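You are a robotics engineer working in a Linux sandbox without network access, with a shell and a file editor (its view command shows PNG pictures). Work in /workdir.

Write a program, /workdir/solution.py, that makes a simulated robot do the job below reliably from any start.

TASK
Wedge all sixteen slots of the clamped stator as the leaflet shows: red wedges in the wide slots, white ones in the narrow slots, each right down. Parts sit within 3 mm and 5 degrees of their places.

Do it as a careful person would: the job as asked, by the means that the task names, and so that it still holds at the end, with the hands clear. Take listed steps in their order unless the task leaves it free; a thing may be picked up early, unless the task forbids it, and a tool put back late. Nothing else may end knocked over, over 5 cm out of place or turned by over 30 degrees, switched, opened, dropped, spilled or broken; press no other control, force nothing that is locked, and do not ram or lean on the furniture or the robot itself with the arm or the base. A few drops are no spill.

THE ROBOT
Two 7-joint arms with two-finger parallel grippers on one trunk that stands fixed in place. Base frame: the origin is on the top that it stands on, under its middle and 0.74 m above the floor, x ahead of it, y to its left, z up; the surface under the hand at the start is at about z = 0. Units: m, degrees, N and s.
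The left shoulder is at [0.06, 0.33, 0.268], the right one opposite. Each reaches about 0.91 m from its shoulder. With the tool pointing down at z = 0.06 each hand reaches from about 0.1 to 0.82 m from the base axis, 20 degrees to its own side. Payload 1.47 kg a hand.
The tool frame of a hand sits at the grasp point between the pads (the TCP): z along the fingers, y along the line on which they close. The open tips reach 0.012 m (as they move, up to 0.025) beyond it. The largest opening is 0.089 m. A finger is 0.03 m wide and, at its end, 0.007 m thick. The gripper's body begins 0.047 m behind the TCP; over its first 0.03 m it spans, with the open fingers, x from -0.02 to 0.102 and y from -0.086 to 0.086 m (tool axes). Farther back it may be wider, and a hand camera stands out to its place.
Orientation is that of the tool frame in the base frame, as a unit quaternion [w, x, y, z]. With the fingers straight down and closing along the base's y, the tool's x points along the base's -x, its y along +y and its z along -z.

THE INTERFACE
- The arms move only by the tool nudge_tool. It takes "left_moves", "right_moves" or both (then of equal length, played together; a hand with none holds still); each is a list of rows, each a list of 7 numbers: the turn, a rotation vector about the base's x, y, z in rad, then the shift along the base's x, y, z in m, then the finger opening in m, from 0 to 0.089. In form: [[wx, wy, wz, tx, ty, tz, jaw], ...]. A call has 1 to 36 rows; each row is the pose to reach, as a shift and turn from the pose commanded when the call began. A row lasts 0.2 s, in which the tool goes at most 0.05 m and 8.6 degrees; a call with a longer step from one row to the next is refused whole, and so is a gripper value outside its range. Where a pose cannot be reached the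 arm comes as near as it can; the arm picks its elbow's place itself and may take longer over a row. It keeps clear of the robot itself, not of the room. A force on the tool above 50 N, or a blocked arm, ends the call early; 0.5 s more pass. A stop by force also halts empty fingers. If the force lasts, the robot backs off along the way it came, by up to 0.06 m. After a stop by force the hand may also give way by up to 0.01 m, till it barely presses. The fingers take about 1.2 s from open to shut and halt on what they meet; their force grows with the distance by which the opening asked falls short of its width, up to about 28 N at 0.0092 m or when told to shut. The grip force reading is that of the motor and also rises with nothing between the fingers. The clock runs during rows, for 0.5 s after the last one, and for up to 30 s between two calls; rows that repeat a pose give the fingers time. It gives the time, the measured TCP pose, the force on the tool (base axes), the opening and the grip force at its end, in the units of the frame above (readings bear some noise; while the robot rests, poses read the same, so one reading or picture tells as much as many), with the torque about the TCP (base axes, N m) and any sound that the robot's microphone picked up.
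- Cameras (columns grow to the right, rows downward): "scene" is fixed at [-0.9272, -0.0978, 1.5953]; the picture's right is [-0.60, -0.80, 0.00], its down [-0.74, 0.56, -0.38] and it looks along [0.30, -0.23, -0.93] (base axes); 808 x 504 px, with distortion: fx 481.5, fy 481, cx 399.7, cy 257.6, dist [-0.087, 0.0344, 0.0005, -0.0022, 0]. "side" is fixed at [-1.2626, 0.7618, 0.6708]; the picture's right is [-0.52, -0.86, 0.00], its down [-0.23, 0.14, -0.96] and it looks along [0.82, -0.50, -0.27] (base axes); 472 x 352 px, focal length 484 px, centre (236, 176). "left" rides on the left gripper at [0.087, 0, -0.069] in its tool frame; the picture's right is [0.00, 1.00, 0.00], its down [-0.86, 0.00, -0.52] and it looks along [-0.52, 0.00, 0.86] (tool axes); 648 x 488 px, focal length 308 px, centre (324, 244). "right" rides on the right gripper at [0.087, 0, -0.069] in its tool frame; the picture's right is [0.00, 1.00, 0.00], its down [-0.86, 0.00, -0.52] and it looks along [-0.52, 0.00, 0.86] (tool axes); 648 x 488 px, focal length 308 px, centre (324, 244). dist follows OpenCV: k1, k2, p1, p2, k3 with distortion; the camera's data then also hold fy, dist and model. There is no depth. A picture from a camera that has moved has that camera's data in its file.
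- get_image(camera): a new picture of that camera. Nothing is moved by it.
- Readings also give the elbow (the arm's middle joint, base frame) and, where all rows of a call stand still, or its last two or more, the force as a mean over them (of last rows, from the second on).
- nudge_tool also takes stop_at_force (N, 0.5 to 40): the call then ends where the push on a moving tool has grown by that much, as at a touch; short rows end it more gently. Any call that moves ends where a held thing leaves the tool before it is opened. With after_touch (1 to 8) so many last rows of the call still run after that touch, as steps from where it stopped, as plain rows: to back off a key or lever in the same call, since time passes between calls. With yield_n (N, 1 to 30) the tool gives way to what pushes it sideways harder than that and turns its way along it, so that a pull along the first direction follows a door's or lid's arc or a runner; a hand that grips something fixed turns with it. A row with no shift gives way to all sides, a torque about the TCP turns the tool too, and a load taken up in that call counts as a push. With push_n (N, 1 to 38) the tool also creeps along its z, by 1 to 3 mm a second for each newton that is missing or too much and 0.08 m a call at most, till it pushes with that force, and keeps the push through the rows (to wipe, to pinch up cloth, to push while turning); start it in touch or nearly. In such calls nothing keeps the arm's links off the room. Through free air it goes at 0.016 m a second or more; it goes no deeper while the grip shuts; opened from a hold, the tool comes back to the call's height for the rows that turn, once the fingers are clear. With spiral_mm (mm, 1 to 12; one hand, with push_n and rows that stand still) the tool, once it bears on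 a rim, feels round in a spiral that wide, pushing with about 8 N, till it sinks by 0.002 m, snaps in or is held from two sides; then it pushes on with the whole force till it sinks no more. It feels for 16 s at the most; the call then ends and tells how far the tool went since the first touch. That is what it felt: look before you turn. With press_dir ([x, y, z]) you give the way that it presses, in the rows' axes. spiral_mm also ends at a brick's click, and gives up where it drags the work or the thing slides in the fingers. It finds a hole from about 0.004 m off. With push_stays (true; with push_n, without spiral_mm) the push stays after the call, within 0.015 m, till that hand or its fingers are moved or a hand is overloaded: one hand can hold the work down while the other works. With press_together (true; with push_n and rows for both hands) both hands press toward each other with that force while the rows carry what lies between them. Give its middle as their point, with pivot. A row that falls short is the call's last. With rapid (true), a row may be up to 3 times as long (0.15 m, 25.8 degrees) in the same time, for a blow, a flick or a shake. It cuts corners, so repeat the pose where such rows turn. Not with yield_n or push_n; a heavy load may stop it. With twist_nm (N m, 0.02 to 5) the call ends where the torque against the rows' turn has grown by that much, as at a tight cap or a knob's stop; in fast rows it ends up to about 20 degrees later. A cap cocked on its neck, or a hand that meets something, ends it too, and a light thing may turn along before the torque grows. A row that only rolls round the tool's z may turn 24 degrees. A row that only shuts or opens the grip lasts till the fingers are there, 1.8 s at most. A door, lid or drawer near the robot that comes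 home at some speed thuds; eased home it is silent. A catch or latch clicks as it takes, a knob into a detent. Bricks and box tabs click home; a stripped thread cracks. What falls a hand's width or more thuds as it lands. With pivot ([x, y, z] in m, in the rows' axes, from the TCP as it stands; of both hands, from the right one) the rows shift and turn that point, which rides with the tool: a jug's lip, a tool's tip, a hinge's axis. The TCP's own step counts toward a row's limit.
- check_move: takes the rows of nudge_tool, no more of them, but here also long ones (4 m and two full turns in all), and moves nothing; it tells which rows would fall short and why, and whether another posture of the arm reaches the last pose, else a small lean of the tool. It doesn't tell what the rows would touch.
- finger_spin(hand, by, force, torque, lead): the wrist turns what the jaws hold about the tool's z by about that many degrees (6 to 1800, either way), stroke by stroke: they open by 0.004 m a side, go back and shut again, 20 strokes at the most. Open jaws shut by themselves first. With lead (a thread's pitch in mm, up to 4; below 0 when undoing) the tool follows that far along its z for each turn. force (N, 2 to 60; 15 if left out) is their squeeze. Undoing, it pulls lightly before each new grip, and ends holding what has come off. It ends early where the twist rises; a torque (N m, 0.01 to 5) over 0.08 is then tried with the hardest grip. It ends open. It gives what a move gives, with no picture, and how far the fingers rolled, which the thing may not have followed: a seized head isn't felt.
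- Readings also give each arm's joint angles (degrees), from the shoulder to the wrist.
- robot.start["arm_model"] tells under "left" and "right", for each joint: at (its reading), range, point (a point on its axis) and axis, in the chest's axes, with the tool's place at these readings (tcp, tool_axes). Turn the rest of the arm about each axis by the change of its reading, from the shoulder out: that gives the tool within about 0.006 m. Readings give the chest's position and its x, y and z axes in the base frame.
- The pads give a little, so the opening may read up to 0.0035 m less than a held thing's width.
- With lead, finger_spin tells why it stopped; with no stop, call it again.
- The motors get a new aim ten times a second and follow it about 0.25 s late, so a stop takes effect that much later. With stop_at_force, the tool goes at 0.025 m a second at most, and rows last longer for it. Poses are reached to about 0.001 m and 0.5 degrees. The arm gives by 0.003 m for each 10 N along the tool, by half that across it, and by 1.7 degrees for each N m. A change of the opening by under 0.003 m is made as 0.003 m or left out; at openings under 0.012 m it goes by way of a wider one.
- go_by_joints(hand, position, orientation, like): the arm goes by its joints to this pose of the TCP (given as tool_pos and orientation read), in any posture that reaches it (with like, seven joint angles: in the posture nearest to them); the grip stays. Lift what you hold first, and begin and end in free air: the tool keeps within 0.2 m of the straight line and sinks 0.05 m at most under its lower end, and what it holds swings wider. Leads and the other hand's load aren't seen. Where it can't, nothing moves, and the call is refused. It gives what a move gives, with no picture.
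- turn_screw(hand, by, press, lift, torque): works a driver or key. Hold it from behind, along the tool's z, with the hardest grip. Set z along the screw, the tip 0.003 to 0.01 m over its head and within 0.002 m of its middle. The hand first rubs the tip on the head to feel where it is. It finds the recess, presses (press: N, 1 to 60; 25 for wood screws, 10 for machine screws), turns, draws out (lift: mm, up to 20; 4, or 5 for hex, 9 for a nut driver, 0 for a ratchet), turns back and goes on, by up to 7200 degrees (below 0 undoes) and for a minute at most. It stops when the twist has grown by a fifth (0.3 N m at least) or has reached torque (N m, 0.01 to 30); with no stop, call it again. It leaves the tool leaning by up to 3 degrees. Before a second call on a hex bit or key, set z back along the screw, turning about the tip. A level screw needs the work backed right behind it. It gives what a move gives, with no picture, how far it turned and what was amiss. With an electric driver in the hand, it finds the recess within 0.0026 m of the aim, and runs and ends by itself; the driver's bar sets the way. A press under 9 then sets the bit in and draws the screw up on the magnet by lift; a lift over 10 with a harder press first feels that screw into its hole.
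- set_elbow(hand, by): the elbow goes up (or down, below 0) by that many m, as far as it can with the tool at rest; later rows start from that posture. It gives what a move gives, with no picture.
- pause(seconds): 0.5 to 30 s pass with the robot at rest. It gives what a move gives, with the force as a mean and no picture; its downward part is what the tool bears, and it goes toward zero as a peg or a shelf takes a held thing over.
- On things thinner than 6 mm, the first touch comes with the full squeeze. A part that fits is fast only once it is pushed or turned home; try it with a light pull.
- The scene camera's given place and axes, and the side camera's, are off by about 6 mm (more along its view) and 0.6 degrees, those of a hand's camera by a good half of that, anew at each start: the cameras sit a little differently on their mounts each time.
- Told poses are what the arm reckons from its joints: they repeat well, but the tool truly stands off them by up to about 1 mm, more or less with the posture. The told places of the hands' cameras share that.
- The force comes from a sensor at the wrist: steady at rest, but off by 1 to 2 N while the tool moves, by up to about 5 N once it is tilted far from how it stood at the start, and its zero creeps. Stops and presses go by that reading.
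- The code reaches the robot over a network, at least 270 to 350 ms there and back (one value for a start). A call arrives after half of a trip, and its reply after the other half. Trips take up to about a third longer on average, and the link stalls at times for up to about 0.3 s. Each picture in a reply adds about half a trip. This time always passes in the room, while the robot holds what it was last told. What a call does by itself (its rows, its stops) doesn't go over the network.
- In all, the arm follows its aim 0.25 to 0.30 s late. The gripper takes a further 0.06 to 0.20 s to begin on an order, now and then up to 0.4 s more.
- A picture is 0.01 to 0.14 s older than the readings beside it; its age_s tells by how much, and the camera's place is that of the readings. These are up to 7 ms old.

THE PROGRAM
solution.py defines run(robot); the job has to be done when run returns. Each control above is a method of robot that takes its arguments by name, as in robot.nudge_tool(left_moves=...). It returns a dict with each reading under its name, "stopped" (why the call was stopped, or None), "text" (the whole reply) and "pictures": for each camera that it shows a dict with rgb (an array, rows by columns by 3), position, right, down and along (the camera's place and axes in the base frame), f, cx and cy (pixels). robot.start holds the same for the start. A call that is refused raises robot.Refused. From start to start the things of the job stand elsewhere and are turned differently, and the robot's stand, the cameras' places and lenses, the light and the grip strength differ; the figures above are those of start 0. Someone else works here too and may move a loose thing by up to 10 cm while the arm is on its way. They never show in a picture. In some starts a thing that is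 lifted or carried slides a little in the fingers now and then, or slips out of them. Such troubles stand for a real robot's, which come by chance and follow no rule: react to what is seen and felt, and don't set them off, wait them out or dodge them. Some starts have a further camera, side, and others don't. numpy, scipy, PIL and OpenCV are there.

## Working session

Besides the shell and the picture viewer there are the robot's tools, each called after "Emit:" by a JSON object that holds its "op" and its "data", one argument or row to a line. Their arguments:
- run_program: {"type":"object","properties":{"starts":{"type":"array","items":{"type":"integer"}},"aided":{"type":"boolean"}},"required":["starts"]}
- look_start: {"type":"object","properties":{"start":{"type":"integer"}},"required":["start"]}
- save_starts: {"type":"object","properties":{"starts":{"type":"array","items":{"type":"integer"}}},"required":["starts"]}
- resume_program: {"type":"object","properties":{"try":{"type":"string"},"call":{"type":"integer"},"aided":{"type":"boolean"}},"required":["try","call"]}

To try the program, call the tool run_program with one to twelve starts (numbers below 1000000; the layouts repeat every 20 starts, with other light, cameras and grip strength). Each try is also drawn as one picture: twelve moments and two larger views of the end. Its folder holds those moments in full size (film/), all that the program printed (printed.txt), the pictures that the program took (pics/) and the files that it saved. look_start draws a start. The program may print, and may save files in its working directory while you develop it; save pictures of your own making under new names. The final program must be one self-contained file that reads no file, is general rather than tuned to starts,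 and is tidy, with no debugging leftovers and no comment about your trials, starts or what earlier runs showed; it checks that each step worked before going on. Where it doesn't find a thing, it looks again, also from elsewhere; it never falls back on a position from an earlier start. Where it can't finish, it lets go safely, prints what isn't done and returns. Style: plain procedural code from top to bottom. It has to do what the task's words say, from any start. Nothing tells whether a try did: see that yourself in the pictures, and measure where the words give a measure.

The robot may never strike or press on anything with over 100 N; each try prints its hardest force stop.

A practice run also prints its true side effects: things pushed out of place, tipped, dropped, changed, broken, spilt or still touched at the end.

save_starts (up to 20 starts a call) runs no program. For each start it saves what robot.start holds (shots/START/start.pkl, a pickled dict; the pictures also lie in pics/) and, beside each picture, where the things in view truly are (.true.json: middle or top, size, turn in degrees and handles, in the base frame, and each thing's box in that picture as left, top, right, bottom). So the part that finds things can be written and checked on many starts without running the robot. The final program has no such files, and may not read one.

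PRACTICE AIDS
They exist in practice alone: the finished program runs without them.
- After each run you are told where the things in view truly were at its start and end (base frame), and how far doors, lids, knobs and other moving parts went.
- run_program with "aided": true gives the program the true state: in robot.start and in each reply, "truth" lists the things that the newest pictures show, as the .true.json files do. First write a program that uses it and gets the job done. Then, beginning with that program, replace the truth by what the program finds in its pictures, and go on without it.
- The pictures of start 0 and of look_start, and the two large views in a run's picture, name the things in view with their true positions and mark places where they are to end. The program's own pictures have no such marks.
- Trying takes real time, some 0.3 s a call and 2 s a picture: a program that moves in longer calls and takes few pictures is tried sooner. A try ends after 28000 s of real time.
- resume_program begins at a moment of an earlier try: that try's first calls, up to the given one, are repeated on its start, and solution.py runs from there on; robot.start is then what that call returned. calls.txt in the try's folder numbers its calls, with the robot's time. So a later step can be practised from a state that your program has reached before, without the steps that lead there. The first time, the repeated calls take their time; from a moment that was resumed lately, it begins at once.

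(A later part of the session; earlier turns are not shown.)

```bash
cd /workdir && cat main.py
```

```text
"""Wedge the sixteen slots of the clamped stator: the red wedges first, then the white ones."""
import cv2
import numpy as np
from scipy.optimize import least_squares
from scipy.spatial.transform import Rotation

# The parts (m). Slots count anticlockwise and come in pairs, wide and narrow by turns.
FACE_Z = 0.070
FLOOR_Z = 0.026
BORE = 0.03285
LIP = 0.03585
NECK = 0.00116
SLOT_RADIUS = 0.0372
SLOT_ANGLES = np.radians(11.25 + 22.5 * np.arange(16))
SLOT_COLOURS = ['red' if k % 4 in (0, 3) else 'white' for k in range(16)]
SLOT_HALF_WIDTH = {'red': 0.0043, 'white': 0.0031}
PLATE_HALF = np.array([0.072, 0.097])
WINDING_Z = 0.082
WEDGE_LENGTH = 0.052
BLOCK_HALF = np.array([0.035, 0.070])
BLOCK_Z = 0.018
POCKETS = np.array([[x, y] for y in (-0.054, -0.018, 0.018, 0.054) for x in (-0.019, 0.019)])

# The hand and the heights of its TCP (m).
FINGER_REACH = 0.0245
OPEN, AJAR, SHUT = 0.089, 0.018, 0.0
BASE_ROOM = 0.14
TURNING_ROOM = 0.23
PARK_Z = 0.40
SURVEY_Z = 0.30
CARRY_Z = 0.160
PEEK_Z = 0.100
GRASP_Z = 0.062
UP = np.array([0.0, 0.0, 1.0])

# Where a wedge's tip feels for its slot: outward and sideways of where it is seen (mm).
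SEARCH = ((0, 0), (0, 2), (0, -2), (1, 0), (-1, 0), (0, 4), (0, -4), (1, 2.5), (-1, 2.5), (1, -2.5), (-1, -2.5),
          (2, 0), (-2, 0), (0, 6.5), (0, -6.5))

# Layers of a picture, as weights on the logarithms of its red, green and blue.
LAYERS = {'blue': (0, 0, 1), 'warm': (1, 0, -1), 'copper': (1, -1, 0), 'ruby': (1, -2, 1)}


class Trouble(Exception):
    """A step has failed and cannot be mended."""


# ---------------------------------------------------------------- geometry

def turn(angle):
    """The rotation by an angle about the vertical."""
    return Rotation.from_rotvec(angle * UP).as_matrix()


def attitude(angles):
    """The tool's axes: fingers down, then rolled, pitched about the closing line and yawed."""
    return Rotation.from_euler('ZYX', angles).as_matrix() @ np.diag([-1.0, 1.0, -1.0])


def angles_of(rot, yaw):
    """The yaw, pitch and roll of the tool's axes, with the yaw within half a turn of a given one."""
    angles = Rotation.from_matrix(rot @ np.diag([-1.0, 1.0, -1.0])).as_euler('ZYX')
    angles[0] = yaw + (angles[0] - yaw + np.pi) % (2 * np.pi) - np.pi
    return angles


def at(point, z):
    return np.array([point[0], point[1], z])


def place(pose, xy, z):
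    """Points given in the flat frame pose = (x, y, yaw), in the base frame at the height z."""
    xy = np.asarray(xy, float)
    c, s = np.cos(pose[2]), np.sin(pose[2])
    x, y = pose[0] + c * xy[..., 0] - s * xy[..., 1], pose[1] + s * xy[..., 0] + c * xy[..., 1]
    return np.stack([x, y, z + np.zeros_like(x)], -1)


def local(pose, points):
    """The flat coordinates of base-frame points in the frame pose = (x, y, yaw)."""
    return (np.asarray(points)[..., :2] - pose[:2]) @ turn(pose[2])[:2, :2]


def heading(angle):
    return np.array([np.cos(angle), np.sin(angle), 0.0])


def handy_yaw(arm, yaw):
    """Of the two yaws that put the jaws on the same line, the one that suits this arm's wrist."""
    middle = arm['side'] * np.radians(60)
    return middle + (yaw - middle + np.pi / 2) % np.pi - np.pi / 2


# ---------------------------------------------------------------- moving

def read(arm, reply):
    name = arm['name']
    w, x, y, z = reply[name + '_orientation']
    arm['pos'] = np.array(reply[name + '_tool_pos'])
    arm['rot'] = Rotation.from_quat([x, y, z, w]).as_matrix()
    arm['width'] = reply[name + '_width']
    arm['force'] = np.array(reply[name + '_ft_force'])


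def new_arm(robot, name, side):
    shoulder = at(robot.start['arm_model'][name]['point'][0], 0.0)
    arm = {'name': name, 'side': side, 'shoulder': shoulder, 'other': shoulder * [1, -1, 1],
           'jaw': OPEN, 'parked': False, 'mount': np.zeros(6)}
    read(arm, robot.start)
    arm['aim'], arm['angles'] = arm['pos'], angles_of(arm['rot'], 0.0)
    return arm


def holding(arm):
    return arm['jaw'] == SHUT and arm['width'] > 0.001


def move(robot, arm, *stops, step=0.04, rest=1, touch=None):
    """Go through the stops: each is a jaw opening, a point, or a point with the tool's angles.
    Gives why the hand was stopped, or None."""
    state, rows = np.array([*arm['aim'], *arm['angles'], arm['jaw']]), []
    for stop in stops:
        goal = np.array([*stop, *state[len(stop):]] if np.ndim(stop) else [*state[:6], stop])
        change = goal - state
        count = np.ceil(max(np.linalg.norm(change[:3]) / step, np.linalg.norm(change[3:6]) / np.radians(7.5),
                            float(change[6] != 0)))
        rows += [state + change * k / count for k in np.arange(1, count + 1)] + [goal] * bool(count)
        state = goal
    rows += [state] * (rest - 1)
    options = {} if touch is None else {'stop_at_force': touch}
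    while rows:
        batch = rows[:next((k for k, row in enumerate(rows[:36]) if np.abs(row[3:6] - arm['angles']).sum() > 2.9), 36)]
        back = attitude(arm['angles']).T
        moves = [[*Rotation.from_matrix(attitude(row[3:6]) @ back).as_rotvec(), *(row[:3] - arm['aim']), row[6]]
                 for row in batch]
        reply = robot.nudge_tool(**{arm['name'] + '_moves': np.array(moves).tolist()}, **options)
        read(arm, reply)
        arm['aim'], arm['angles'], arm['jaw'] = batch[-1][:3], batch[-1][3:6], batch[-1][6]
        if reply['stopped'] or np.linalg.norm(arm['pos'] - arm['aim']) > 0.008:
            arm['aim'], arm['angles'] = arm['pos'], angles_of(arm['rot'], arm['angles'][0])
            return reply['stopped'] or 'out of reach'
        rows = rows[len(batch):]
    if np.linalg.norm(arm['force']) < 2.0:
        arm['aim'] = arm['aim'] + 0.2 * (arm['pos'] - arm['aim'])
        arm['angles'] = arm['angles'] + 0.2 * (angles_of(arm['rot'], arm['angles'][0]) - arm['angles'])
    return None


def travel(robot, arm, goal, angles, jaw=None, clear=CARRY_Z):
    """Rise to a clear height, go across and come down on the goal. Near the other arm's base the
    hand moves straight and does not turn."""
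    height = max(clear, goal[2], arm['aim'][2])
    stops = [at(arm['aim'], height), arm['jaw'] if jaw is None else jaw]
    for end, turned in ((arm['aim'], arm['angles']), (goal, angles)):
        beyond = at(end, 0.0) - arm['other']
        if np.linalg.norm(beyond) < TURNING_ROOM:
            end = arm['other'] + TURNING_ROOM * beyond / np.linalg.norm(beyond)
        stops.append([*at(end, height), *turned])
    loaded = holding(arm)
    stopped = move(robot, arm, *stops, at(goal, height), goal, rest=2)
    if stopped and loaded == holding(arm):
        raise Trouble(f"the {arm['name']} arm was stopped on its way ({stopped})")


def swing(robot, arm, *bearings):
    """Raise the hand and swing the arm, elbow up, through these bearings in degrees to its own side."""
    move(robot, arm, at(arm['aim'], PARK_Z))
    for bearing in bearings:
        angle = arm['side'] * np.radians(bearing)
        angles = np.array([angle + arm['side'] * np.radians(60), 0, 0])
        goal = at(arm['shoulder'] + 0.43 * heading(angle), PARK_Z)
        x, y, z, w = Rotation.from_matrix(attitude(angles)).as_quat()
        try:
            read(arm, robot.go_by_joints(hand=arm['name'], position=goal.tolist(), orientation=[w, x, y, z],
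                                         like=[-bearing, -10, 0, 105, 0, 85, -120]))
        except robot.Refused as refusal:
            raise Trouble(f"the {arm['name']} arm cannot swing round ({refusal})")
        arm['aim'], arm['angles'] = arm['pos'], angles_of(arm['rot'], angles[0])


def park(robot, arm):
    """Take the arm round to the back, where its shoulder leaves the other one most room."""
    if not arm['parked']:
        swing(robot, arm, 0, 75, 150)
        arm['parked'] = True


def unpark(robot, arm):
    if arm['parked']:
        arm['parked'] = False
        swing(robot, arm, 75, 0)
        travel(robot, arm, at(arm['stator'], SURVEY_Z), (0, 0, 0))


# ---------------------------------------------------------------- pictures

def remount(view, mount):
    """The view with the camera's shift and turn on its mount applied to its told pose."""
    axes = view['told_axes']
    return dict(view, pos=view['told_pos'] + axes @ mount[:3],
                axes=axes @ Rotation.from_rotvec(mount[3:]).as_matrix())


def project(view, points):
    seen = (np.asarray(points) - view['pos']) @ view['axes']
    return view['centre'] + view['f'] * seen[..., :2] / np.maximum(seen[..., 2:], 1e-3)


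def sample(view, layer, points):
    """A layer of the view at points in the base frame; zero outside the picture."""
    pixels = project(view, points).astype(np.float32)
    grid = pixels.reshape(-1, pixels.shape[-2], 2)
    values = cv2.remap(view[layer], grid[..., 0], grid[..., 1], cv2.INTER_LINEAR)
    return values.reshape(pixels.shape[:-1] + view[layer].shape[2:])


def finger_mask(view, arm):
    """One where the picture shows the room, zero where it shows the hand's own fingers."""
    free = np.ones(view['grey'].shape, np.uint8)
    half = arm['width'] / 2
    tip = FINGER_REACH - 0.011 * (arm['width'] / OPEN) ** 3
    for sign in (-1, 1):
        for inner, outer, back, front in ((-0.002, 0.010, -0.045, tip + 0.003),
                                          (0.0, 0.016, -0.045, tip - 0.018),
                                          (0.0, 0.040, -0.060, tip - 0.036)):
            box = [[x, sign * (half + y), z] for x in (-0.018, 0.018) for y in (inner, outer) for z in (back, front)]
            outline = cv2.convexHull(project(view, arm['pos'] + box @ arm['rot'].T).astype(np.int32))
            cv2.fillConvexPoly(free, outline, 0)
    free[[0, -1], :] = free[:, [0, -1]] = 0
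    return free.astype(np.float32)


def make_view(picture, arm):
    rgb = picture['rgb']
    centre = np.array([picture['cx'], picture['cy']]) - 0.5
    if picture.get('dist') is not None:
        lens = np.array([[picture['f'], 0, centre[0]], [0, picture.get('fy', picture['f']), centre[1]], [0, 0, 1]])
        ideal = np.array([[picture['f'], 0, centre[0]], [0, picture['f'], centre[1]], [0, 0, 1]])
        rgb = cv2.undistort(rgb, lens, np.asarray(picture['dist'], float), None, ideal)
    soft = cv2.GaussianBlur(rgb.astype(np.float32), (0, 0), 0.7)
    logs = np.log(soft + 8)
    axes = np.stack([picture['right'], picture['down'], picture['along']], 1)
    view = {'told_pos': np.array(picture['position']), 'told_axes': Rotation.from_matrix(axes).as_matrix(),
            'f': picture['f'], 'centre': centre, 'grey': np.sqrt(soft.mean(2)), 'colour': logs}
    for layer, weights in LAYERS.items():
        view[layer] = logs @ np.float32(weights)
    view = remount(view, arm['mount'])
    view['free'] = finger_mask(view, arm)
    return view


def look(robot, arm):
    return make_view(robot.get_image(camera=arm['name'])['pictures'][arm['name']], arm)


def ground(middle, half, pitch, z):
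    """A level square grid of points; rows run along x, columns along y."""
    steps = np.arange(-round(half / pitch), round(half / pitch) + 1) * pitch
    x, y = np.meshgrid(middle[0] + steps, middle[1] + steps, indexing='ij')
    return np.stack([x, y, np.full_like(x, z)], -1)


def correlate(image, kernel):
    return cv2.filter2D(image.astype(np.float32), -1, kernel.astype(np.float32), borderType=cv2.BORDER_CONSTANT)


def find_edges(view, layer, points, normals, reach, least):
    """Near each point, the pixel where the layer rises most along the normal, the edge's normal
    in the picture, and a weight that is zero where no edge shows."""
    shifts = np.linspace(-reach, reach, 31)
    line = points[:, None] + shifts[:, None] * normals[:, None]
    span = 0.8 * np.linalg.norm(points - view['pos'], axis=1)[:, None, None] / view['f'] * normals[:, None]
    rise = sample(view, layer, line + span) - sample(view, layer, line - span)
    rise = np.linalg.norm(rise, axis=2) if rise.ndim == 3 else rise
    best, where = rise.max(1), rise.argmax(1)
    crest = np.clip(rise - 0.7 * best[:, None], 0, None) + 1e-12
    found = points + (crest @ shifts / crest.sum(1))[:, None] * normals
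    along = project(view, points + 1e-4 * np.cross(normals, UP)) - project(view, points)
    across = along[:, ::-1] * [-1, 1] / np.linalg.norm(along, axis=1)[:, None]
    visible = sample(view, 'free', line).min(1) > 0.99
    weights = visible * (best > least) * (where > 0) * (where < 30) * np.clip(best / (5 * least), 0, 1)
    return project(view, found), across, weights, visible


def fit_outline(view, layer, outline, pose, reaches, least, loose, within=0.9):
    """Fit pose = (x, y, yaw, z) so that the outline lies on the picture's edges; only the entries
    listed in loose change. Gives the pose, the share of the outline that fits, and those edges."""
    pose = np.array(pose, float)
    for reach in reaches:
        points = place(pose, outline[:, :2], pose[3] + outline[:, 2])
        normals = place([0, 0, pose[2]], outline[:, 3:5], 0.0)
        pixels, across, weights, visible = find_edges(view, layer, points, normals, reach, least)
        if np.count_nonzero(weights) < 20:
            return pose, 0.0, None

        def misses(trial):
            return ((project(view, place(trial, outline[:, :2], trial[3] + outline[:, 2])) - pixels) * across).sum(1)

        for _ in range(4):
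            miss = misses(pose)
            slopes = np.stack([(misses(pose + 1e-5 * np.eye(4)[k]) - miss) / 1e-5 for k in loose], 1)
            weighted = slopes.T * weights / (1 + (miss / (500 * reach)) ** 2)
            pose[loose] -= np.linalg.solve(weighted @ slopes + 1e-3 * np.eye(len(loose)), weighted @ miss)
    good = (weights > 0) & (np.abs(misses(pose)) < within)
    return pose, good.sum() / max(visible.sum(), len(outline) / 3), (outline[good], pixels[good], across[good])


# ---------------------------------------------------------------- the stator

def stator_outline(filled=()):
    """Edge points of the teeth, as (x, y, z, normal toward the steel)."""
    rows = []
    for k, angle in enumerate(SLOT_ANGLES):
        out, side = heading(angle), heading(angle + np.pi / 2)
        half = SLOT_HALF_WIDTH[SLOT_COLOURS[k]]
        for arc in angle + np.radians(np.linspace(4, 18.5, 9)):
            rows.append([*(BORE * heading(arc)), *heading(arc)[:2]])
        for sign in (-1, 1):
            for depth in (0.0009, 0.0015, 0.0021):
                rows.append([*((BORE + depth) * out + sign * NECK * side), *(sign * side[:2])])
            if k not in filled:
                for offset in np.arange(0.002, half - 0.0005, 0.0006):
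                    rows.append([*(LIP * out + sign * offset * side), *(-out[:2])])
                for depth in (0.0009, 0.0015):
                    rows.append([*((LIP + depth) * out + sign * half * side), *(sign * side[:2])])
    return np.array(rows)


def spot_winding(views):
    """The middle of the copper ring that all the views agree on, or None."""
    grid = ground([0.33, 0.0], 0.40, 0.002, FACE_Z + 0.008)
< truncated lines 333-364 >
..., [0, 1, 2, 3])


def wide_slot_yaw(view, pose):
    """The stator's yaw, stepped by whole slots until the slots counted as wide are the wide ones."""
    beside = [[LIP + depth, sign * 0.0037] for depth in (0.001, 0.0015, 0.002) for sign in (-1, 1)]
    steel = np.array([sample(view, 'grey', place([*pose[:2], pose[2] + angle], beside, pose[3])).mean()
                      for angle in SLOT_ANGLES])
    wide = np.array(SLOT_COLOURS) == 'red'
    steps = min(range(-2, 2), key=lambda k: np.roll(steel, -k)[wide].mean())
    return pose[2] + steps * np.pi / 8


def survey(robot, arm, x, y):
    travel(robot, arm, np.array([x, y, SURVEY_Z]), (0, np.radians(30), 0), OPEN)
    return look(robot, arm)


def find_stator(robot, arms):
    for x, y in ((0.36, 0.0), (0.42, 0.04), (0.28, -0.04), (0.36, 0.12), (0.36, -0.12)):
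        order = sorted(arms, key=lambda arm: -arm['side'] * (y - arms[0]['aim'][1] / 2 - arms[1]['aim'][1] / 2))
        middle = spot_winding([survey(robot, arm, x, y + 0.16 * arm['side']) for arm in order])
        if middle is not None:
            return middle
    raise Trouble('the stator was not found')


def calibrate(robot, arm, middle):
    """Look at the stator from several sides; find its pose and how the camera sits on its mount."""
    sightings, yaws = [], np.radians(np.arange(-11.25, 11.25, 1.25))
    for yaw, pitch, ahead, z in ((0, 30, 0.035, 0.15), (0, 0, 0.02, 0.14), (65, 0, 0.02, 0.19),
                                 (90, 30, 0.035, 0.15), (135, 0, 0.02, 0.14), (90, 0, 0.02, 0.14)):
        yaw = arm['side'] * np.radians(yaw)
        travel(robot, arm, at(middle + ahead * heading(yaw), z), (yaw, np.radians(pitch), 0), OPEN, 0.14)
        view = look(robot, arm)
        pose, share, edges = match_teeth(view, middle, yaws)
        if not sightings and share > 0.4:
            yaws = [wide_slot_yaw(view, pose)]
            pose, share, edges = match_teeth(view, middle, yaws)
        if share > 0.55:
            sightings.append((view, pose, edges))
            middle, yaws = at(pose, 0.0), [pose[2]]
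    if len(sightings) < 4:
        raise Trouble('the slots of the stator cannot be made out')

    def misses(values):
        stator, mount, bloom, wobbles = values[:4], values[4:10], values[10], values[11:].reshape(-1, 6)
        parts = [(wobbles / np.repeat([0.00025, 0.002], 3)).ravel(), mount / np.repeat([0.0035, 0.006], 3),
                 [(stator[3] - FACE_Z) / 0.0004]]
        for (view, _, (outline, pixels, across)), wobble in zip(sightings, wobbles):
            points = place(stator, outline[:, :2] + bloom * outline[:, 3:5], stator[3])
            parts.append(((project(remount(view, mount + wobble), points) - pixels) * across).sum(1))
        return np.concatenate(parts)

    values = least_squares(misses, [*sightings[0][1], *np.zeros(7 + 6 * len(sightings))], x_scale='jac').x
    arm['stator'], arm['mount'] = values[:4], values[4:10]


def refit_stator(view, arm, filled):
    """The stator's pose as this view shows it, which takes out the arm's error in this posture."""
    stator, share, _ = fit_outline(view, 'grey', stator_outline(filled), arm['stator'],
                                   (0.0014, 0.001, 0.0008), 0.15, [0, 1])
    return stator if share > 0.3 else arm['stator']


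def filled_slots(robot, arm):
    """Look down on the stator. Gives the slots whose mouths show a wedge of their colour."""
    yaw = arm['side'] * np.radians(45)
    travel(robot, arm, at(arm['stator'], 0.15) + 0.04 * heading(yaw), (yaw, np.radians(30), 0), OPEN)
    view = look(robot, arm)
    stator = refit_stator(view, arm, range(16))
    teeth = place(stator, [0.0385 * heading(angle + np.pi / 16)[:2] for angle in SLOT_ANGLES], stator[3])
    filled = set()
    for slot, angle in enumerate(SLOT_ANGLES):
        layer, least = ('ruby', 0.45) if SLOT_COLOURS[slot] == 'red' else ('blue', -1.0)
        mouth = place([*stator[:2], stator[2] + angle], [[SLOT_RADIUS, y] for y in (-0.0015, 0, 0.0015)], stator[3])
        if sample(view, layer, mouth).mean() - np.median(sample(view, layer, teeth)) > least:
            filled.add(slot)
    return filled


# ---------------------------------------------------------------- the blocks

def block_outline(camera):
    """Points on the edges of the block that show from this place in its frame, as (x, y, z, normal)."""
    rows = []
    for axis in (0, 1):
        for sign in (-1, 1):
            out, along = sign * np.eye(2)[axis], np.eye(2)[1 - axis]
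            for z in (BLOCK_Z, 0.0) if camera @ out > BLOCK_HALF[axis] + 0.02 else (BLOCK_Z,):
                for offset in np.arange(0.004 - BLOCK_HALF[1 - axis], BLOCK_HALF[1 - axis] - 0.003, 0.002):
                    rows.append([*(BLOCK_HALF * out + offset * along), z, *out])
    return np.array(rows)


def fit_block(view, guess):
    """The block's pose (x, y, yaw) near a guess, or None if its outline is not there."""
    outline = block_outline(local(guess, view['pos']))
    steps = np.arange(-0.012, 0.0121, 0.001)
    shifts = np.stack([*np.meshgrid(steps, steps), np.zeros((25, 25))], -1).reshape(-1, 1, 3)
    best, start = -1.0, None
    for yaw in guess[2] + np.radians(np.arange(-9, 9.1, 1.5)):
        points = place([*guess[:2], yaw], outline[:, :2], outline[:, 2]) + shifts
        normals = place([0, 0, yaw], 0.0008 * outline[:, 3:5], 0.0)
        rise = sample(view, 'colour', points + normals) - sample(view, 'colour', points - normals)
        score = (np.tanh(np.linalg.norm(rise, axis=2) / 0.2) * sample(view, 'free', points)).sum(1)
        if score.max() > best:
            best, start = score.max(), [*(guess[:2] + shifts[score.argmax(), 0, :2]), yaw, 0.0]
    pose, share, _ = fit_outline(view, 'colour', outline, start, (0.002, 0.0015), 0.05, [0, 1, 2], 1.5)
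    return pose[:3] if share > 0.6 else None


def standing_wedges(view, pose, colour):
    """For each pocket of the block, how plainly a wedge of this colour is seen in it (plain above 1)."""
    wood = place(pose, [[x, y] for x in np.linspace(-0.028, 0.028, 9) for y in (-0.036, 0.0, 0.036)], BLOCK_Z)
    wood = wood[sample(view, 'free', wood) > 0.99]
    if len(wood) < 5:
        return np.zeros(len(POCKETS))
    shift = np.linspace(-0.0015, 0.0015, 5)
    bars = place(pose, POCKETS[:, None, None] + np.stack([0 * shift, shift], 1)[:, None] + np.zeros((8, 2)),
                 np.linspace(0.023, 0.034, 8))
    level = {layer: sample(view, layer, bars) - np.median(sample(view, layer, wood))
             for layer in ('copper', 'warm', 'blue')}
    if colour == 'red':
        likeness = level['copper'] / 0.2
    else:
        likeness = np.minimum(-level['warm'] / 0.12, 4 + level['blue'] / 0.1)
    return np.median(likeness * sample(view, 'free', bars), axis=2).max(1)


def spot_blocks(view, stator):
    """The poses of all wooden blocks of the right size in the view."""
    grid = ground([0.30, 0.0], 0.50, 0.0025, BLOCK_Z)
    free = sample(view, 'free', grid)
    warm = sample(view, 'warm', grid)
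    wood = np.clip((warm - np.median(warm[free > 0.99]) - 0.06) / 0.1, 0, 1) * free
    wood[(np.abs(local(stator, grid)) < PLATE_HALF).all(-1)] = 0
    cells = ground([0, 0], 0.10, 0.0025, 0.0)
    yaws, scores = np.radians(np.arange(0, 180, 4)), []
    for yaw in yaws:
        beyond = (np.abs(local([0, 0, yaw], cells)) - BLOCK_HALF).max(-1)
        inside, around = beyond < 0, (beyond > 0.002) & (beyond < 0.016)
        scores.append(correlate(wood, inside / inside.sum() - around / around.sum()))
    score, best_yaw = np.max(scores, axis=0), np.argmax(scores, axis=0)
    blocks = []
    while score.max() > 0.5:
        cell = np.unravel_index(score.argmax(), score.shape)
        pose = fit_block(view, np.array([*grid[cell][:2], yaws[best_yaw[cell]]]))
        if pose is not None:
            blocks.append(pose)
        score[np.linalg.norm(grid - grid[cell], axis=-1) < 0.06] = 0
    return blocks


def find_block(robot, arm, colour):
    """Look from above for the block with wedges of this colour. Gives its pose."""
    stator = arm['stator']
    for ahead, aside in ((0.0, 0.10), (0.04, 0.14), (-0.04, 0.16), (0.04, 0.0)):
        view = survey(robot, arm, stator[0] + ahead, stator[1] - aside * arm['side'])
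        for pose in spot_blocks(view, stator):
            if standing_wedges(view, pose, colour).max() > 1 and (pose[1] - stator[1]) * arm['side'] < 0:
                return pose
    raise Trouble(f'the block with the {colour} wedges was not found')


# ---------------------------------------------------------------- the job

def grasp_yaw(arm, point, yaw):
    """A yaw along this line that keeps the hand's camera off the other arm's base."""
    yaw = handy_yaw(arm, yaw)
    if np.linalg.norm(at(point, 0.0) - 0.09 * heading(yaw) - arm['other']) > 0.12:
        return yaw
    bearing = np.arctan2(*(point - arm['shoulder'])[1::-1])
    return bearing + arm['side'] * ((arm['side'] * (yaw + np.pi - bearing)) % (2 * np.pi))


def base_room(arm, block, shift=0.0):
    """How far each pocket is from the other arm's base."""
    return np.linalg.norm(place(block, POCKETS, 0.0) + shift - arm['other'], axis=1)


def roomy_shift(arm, block):
    """The small shift of the block that best frees its wedges from the other arm's base."""
    rim = place(block, block_outline(np.zeros(2))[:, :2], 0.0)
    shifts = [size * heading(way) for size in (0.0, 0.01, 0.02, 0.03, 0.04)
              for way in arm['side'] * np.radians(np.arange(10, 100, 10))]
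    shifts = [shift for shift in shifts if not shift.any()
              or (np.abs(local(arm['stator'], rim + shift)) > PLATE_HALF + 0.004).any(1).all()]
    return max(shifts, key=lambda shift: min(base_room(arm, block, shift)[arm['pockets']].min(), BASE_ROOM + 0.01)
               - 0.1 * np.linalg.norm(shift))


def take_wedge(robot, arm, colour):
    """Draw a wedge out of its block, held by its faces near the top. The hand may come up empty."""
    if arm['block'] is None:
        arm['block'] = find_block(robot, arm, colour)
    pocket = max(arm['pockets'], key=base_room(arm, arm['block']).item)
    peek = place(arm['block'], POCKETS[pocket], PEEK_Z)
    yaw = grasp_yaw(arm, peek, arm['block'][2])
    travel(robot, arm, peek, (yaw, 0, 0), AJAR)
    block = fit_block(look(robot, arm), arm['block'])
    if block is None:
        arm['block'] = None
        return
    yaw, arm['block'] = yaw + block[2] - arm['block'][2], block
    grasp = place(block, POCKETS[pocket], GRASP_Z)
    if move(robot, arm, [*at(grasp, GRASP_Z + 0.022), yaw], grasp, step=0.005, touch=5.0):
        move(robot, arm, at(arm['aim'], PEEK_Z))
        arm['block'] = None
        return
    move(robot, arm, SHUT, rest=2)
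    if not holding(arm):
        arm['pockets'].remove(pocket)
    elif base_room(arm, block)[arm['pockets']].min() < BASE_ROOM and not arm['shifted']:
        move(robot, arm, grasp + roomy_shift(arm, block), step=0.004, touch=6.0)
        arm['block'], arm['shifted'] = block + at(arm['aim'] - grasp, 0.0), True
        move(robot, arm, AJAR)
    else:
        arm['hang'], arm['source'] = arm['pos'][2], [*grasp, yaw, 0, 0]
        move(robot, arm, at(grasp, GRASP_Z + 0.03), step=0.008)
        if holding(arm):
            arm['pockets'].remove(pocket)


def put_back(robot, arm):
    """Lower the held wedge to where it came from and let it go."""
    point, angles = np.array(arm['source'][:3]), arm['source'][3:]
    travel(robot, arm, point + 0.03 * UP, angles)
    move(robot, arm, point + 0.001 * UP, step=0.004, touch=4.0)
    move(robot, arm, AJAR, at(point, CARRY_Z))


def slot_pose(arm, stator, slot):
    """Where the slot's mouth is, the way outward there, and the tool's angles for it."""
    angle = stator[2] + SLOT_ANGLES[slot]
    mouth = at(stator, stator[3]) + SLOT_RADIUS * heading(angle)
    return mouth, heading(angle), (handy_yaw(arm, angle + np.pi / 2), 0, 0)


def insert_wedge(robot, arm, slot, filled):
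    """Lead the held wedge into the slot and let it slide down. Tells whether it went in."""
    mouth, out, angles = slot_pose(arm, arm['stator'], slot)
    touching = mouth[2] + arm['hang']
    travel(robot, arm, at(mouth, touching + 0.014), angles)
    if not holding(arm):
        return False
    mouth, out, angles = slot_pose(arm, refit_stator(look(robot, arm), arm, filled), slot)
    above, deep = touching + 0.005, max(touching - 0.020, WINDING_Z + FINGER_REACH + 0.002)
    for radial, sideways in SEARCH:
        aim = mouth + 0.001 * (radial * out + sideways * np.cross(UP, out))
        move(robot, arm, at(aim, above), at(aim, deep), step=0.003, touch=5.0)
        if holding(arm) and deep + 0.004 < arm['pos'][2] < touching - 0.005:
            move(robot, arm, at(aim, deep), step=0.003, touch=12.0)
        if not holding(arm):
            return False
        if arm['pos'][2] < deep + 0.008:
            move(robot, arm, 0.013, at(arm['aim'], touching + 0.004), step=0.008)
            return True
        above = max(above, arm['pos'][2] + 0.005)
        move(robot, arm, at(arm['aim'], above))
    put_back(robot, arm)
    return False


def press_home(robot, arm, slot):
    """Feel with the shut fingertips that the wedge is right down, and push it if it is not."""
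    mouth, out, _ = slot_pose(arm, arm['stator'], slot)
    home = mouth[2] - FACE_Z + FLOOR_Z + WEDGE_LENGTH + FINGER_REACH
    above = mouth - 0.0038 * out
    move(robot, arm, SHUT, at(above, arm['aim'][2]), at(above, home - 0.004), step=0.005, touch=5.0)
    if arm['pos'][2] > home + 0.0015:
        move(robot, arm, at(above, home - 0.004), step=0.004, touch=15.0)
    if arm['pos'][2] > home + 0.003:
        raise Trouble(f'the wedge in slot {slot} does not go right down')


def wedge_slots(robot, arm, helper, colour, filled):
    arm['block'], arm['pockets'], arm['shifted'] = None, list(range(8)), False
    slots = [slot for slot in range(16) if SLOT_COLOURS[slot] == colour]
    park(robot, helper)
    unpark(robot, arm)
    for _ in range(24):
        empty = [slot for slot in slots if slot not in filled]
        if not empty or not arm['pockets']:
            break
        take_wedge(robot, arm, colour)
        if holding(arm) and insert_wedge(robot, arm, empty[0], filled):
            press_home(robot, arm, empty[0])
            filled.add(empty[0])
    filled_slots(robot, arm)


def run(robot):
    right, left = new_arm(robot, 'right', -1), new_arm(robot, 'left', 1)
    filled = set()
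    for arm in (left, right):
        swing(robot, arm, 0)
    middle = find_stator(robot, (right, left))
    swing(robot, right, 0)
    calibrate(robot, left, middle)
    park(robot, left)
    calibrate(robot, right, middle)
    for arm, helper, colour in ((right, left, 'red'), (left, right, 'white')):
        try:
            wedge_slots(robot, arm, helper, colour, filled)
        except Trouble as trouble:
            print('Not done:', trouble)
    park(robot, left)
    print('Slots wedged:', len(filled), 'of 16')
```

```bash
cd /workdir && cat hooks.py build.sh viz.py anom.sh; ls; ls runs | tail -50
```

```text
# ---- practice hooks
import pickle as _pk, traceback as _tb, sys as _sys
np.set_printoptions(precision=4, suppress=True, linewidth=200)
_L = {'n': 0, 'k': 0, 'truth': None, 'f': None}
def _log(*a):
    with open('log.txt', 'a') as f:
        print(*a, file=f)
class _R:
    def __init__(s, r):
        s.r, s.start, s.Refused = r, r.start, r.Refused
    def __getattr__(s, name):
        def call(**kw):
            rep = getattr(s.r, name)(**kw)
            _L['n'] += 1
            fr = _sys._getframe(1); st = []
            while fr and len(st) < 4:
                st.append(fr.f_code.co_name); fr = fr.f_back
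            who = '<'.join(n for n in st if n not in ('move', 'look', '_look', 'w', 'run', '_run'))
            if name == 'get_image':
                _L['pic'] = rep['pictures'][kw['camera']]; _L['truth'] = rep.get('truth')
                _log(_L['n'], 'image', kw['camera'], who)
            else:
                h = kw.get('hand') or ('left' if 'left_moves' in kw else 'right')
                extra = [l for l in rep['text'].split('\n') if not l.startswith(('clock', 'left_', 'right_', 'chest', 'left joints', 'right joints', 'head pan'))]
                if name == 'check_move':
                    _log(_L['n'], name, who, rep['text'][:300]); return rep
                _L['truth'] = rep.get('truth') or _L['truth']
                _log(_L['n'], rep.get('clock'), name[:5], h[0], who, rep.get(h + '_tool_pos'), 'F', rep.get(h + '_ft_force'), 'w', rep.get(h + '_width'), [int(a) for a in rep.get(h + '_joint angles', [])], (rep['stopped'] or '')[:160], ' '.join(extra)[:400] if not rep['stopped'] else '')
            return rep
        return call
_look0 = look
def look(robot, arm):
    v = _look0(robot, arm)
    _pk.dump((_L['pic'], dict(arm), _L['truth'], _sys._getframe(1).f_code.co_name), open(f"v{_L['n']:04d}.pkl", 'wb'))
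    if _L['truth']:
        odd = [(t['name'][:4], t['centre'], t['yaw'], t['tilt']) for t in _L['truth'] if t['name'].endswith('wedge') and not (t['tilt'] <= 2 and (abs(t['centre'][2] - 0.026) < 0.001 or abs(t['centre'][2] - 0.052) < 0.0015))]
        if odd: _log('      truth', odd)
    return v
def _wrap(name):
    f = globals()[name]
    def w(*a, **k):
        r = f(*a, **k)
        if name == 'fit_outline': _log('      fit', a[1], r[0] * [1000, 1000, 57.3, 1000], round(r[1], 2))
        elif name == 'calibrate': _log('      calibrated', a[1]['stator'] * [1000, 1000, 57.3, 1000], a[1]['mount'] * [1000, 1000, 1000, 57.3, 57.3, 57.3])
        else: _log('      ', name, '->', r)
        return r
    globals()[name] = w
for _n in _WRAP:
    if _n in globals(): _wrap(_n)
_run0 = run
def run(robot):
    r = _R(robot)
    try:
        (_TEST if '_TEST' in globals() else _run0)(r)
    except Exception:
        _log(_tb.format_exc()); raise
    finally:
        if _L['truth']: _pk.dump(_L['truth'], open('truth.pkl', 'wb'))
#!/bin/bash
cd /workdir
{ cat main.py; echo "_WRAP='fit_outline calibrate find_block spot_winding standing_wedges take_wedge insert_wedge press_home wedge_in_hand filled_slots spot_fallen'.split()"; [ -n "$1" ] && cat $1; cat hooks.py; } > solution.py
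python3 -m py_compile solution.py
import main as M, numpy as np, cv2, pickle, glob
np.set_printoptions(precision=2,suppress=True,linewidth=200)
def lv(path):
    pic,arm,truth,who=pickle.load(open(path,'rb'))
    v=M.make_view(pic,arm); v['rgb']=pic['rgb']
    return v,arm,truth,who
def big(v,s=2):
    im=cv2.resize(v['rgb'],None,fx=s,fy=s,interpolation=cv2.INTER_CUBIC)
    m=cv2.resize(v['free'],None,fx=s,fy=s)>0.5
    cs,_=cv2.findContours(m.astype(np.uint8),cv2.RETR_LIST,cv2.CHAIN_APPROX_NONE);cv2.drawContours(im,cs,-1,(0,120,255),1)
    return im
def dots(im,uv,c,s=2,r=1):
    for u,w in np.reshape(uv,(-1,2)): cv2.circle(im,(int((u+.5)*s),int((w+.5)*s)),r,c,-1)
def save(name,ims,cols=2):
    ims=list(ims)+[np.zeros_like(ims[0])]*(-len(ims)%cols)
    cv2.imwrite(name,np.vstack([np.hstack(ims[i:i+cols]) for i in range(0,len(ims),cols)])[:,:,::-1])
def views(d,who=None):
    for f in sorted(glob.glob(d+'/v*.pkl')):
        if who is None or pickle.load(open(f,'rb'))[3] in who.split(): yield f
#!/bin/bash
# print the unusual lines of a run's log
for d in "$@"; do echo "== $d"; grep -vE "press_home<.*the force on the tool changed" $d/log.txt | sed 's/head pan, tilt: \[[^]]*\]//' | grep -E "stopped|hand|False|Error|Traceback|None|calibrated|truth.*\), \(|truth.*, ([2-9]|[0-9][0-9])\)" | cut -c1-${W:-260} | head -${N:-25}; done
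__pycache__
anom.sh
build.sh
dev.py
fit0.py
hooks.py
lib0.py
lib1.py
main.py
main_v1.py
main_v2.py
mont.py
pics
runs
shots
solution.py
start0
t1.py
t10.py
t11.py
t12.py
t13.py
t14.py
t15.py
t16.py
t17.py
t18.py
t2.py
t3.py
t4.py
t5.py
t6.py
t7.py
t8.py
t9.py
view
viz.py
x1.py
x2.py
x3.py
002_start1
003_start0
004_start0
005_start0
006_start0
007_start0
009_start0
010_start1
010_start11
010_start4
011_start1
012_start14
013_start10
013_start2
013_start24
013_start31
013_start34
013_start5
013_start7
013_start9
014_start10
014_start12
014_start13
014_start15
014_start16
014_start24
014_start3
014_start31
014_start34
014_start6
014_start7
014_start8
015_start10
015_start17
015_start18
015_start19
015_start21
015_start24
016_start0
016_start4
```

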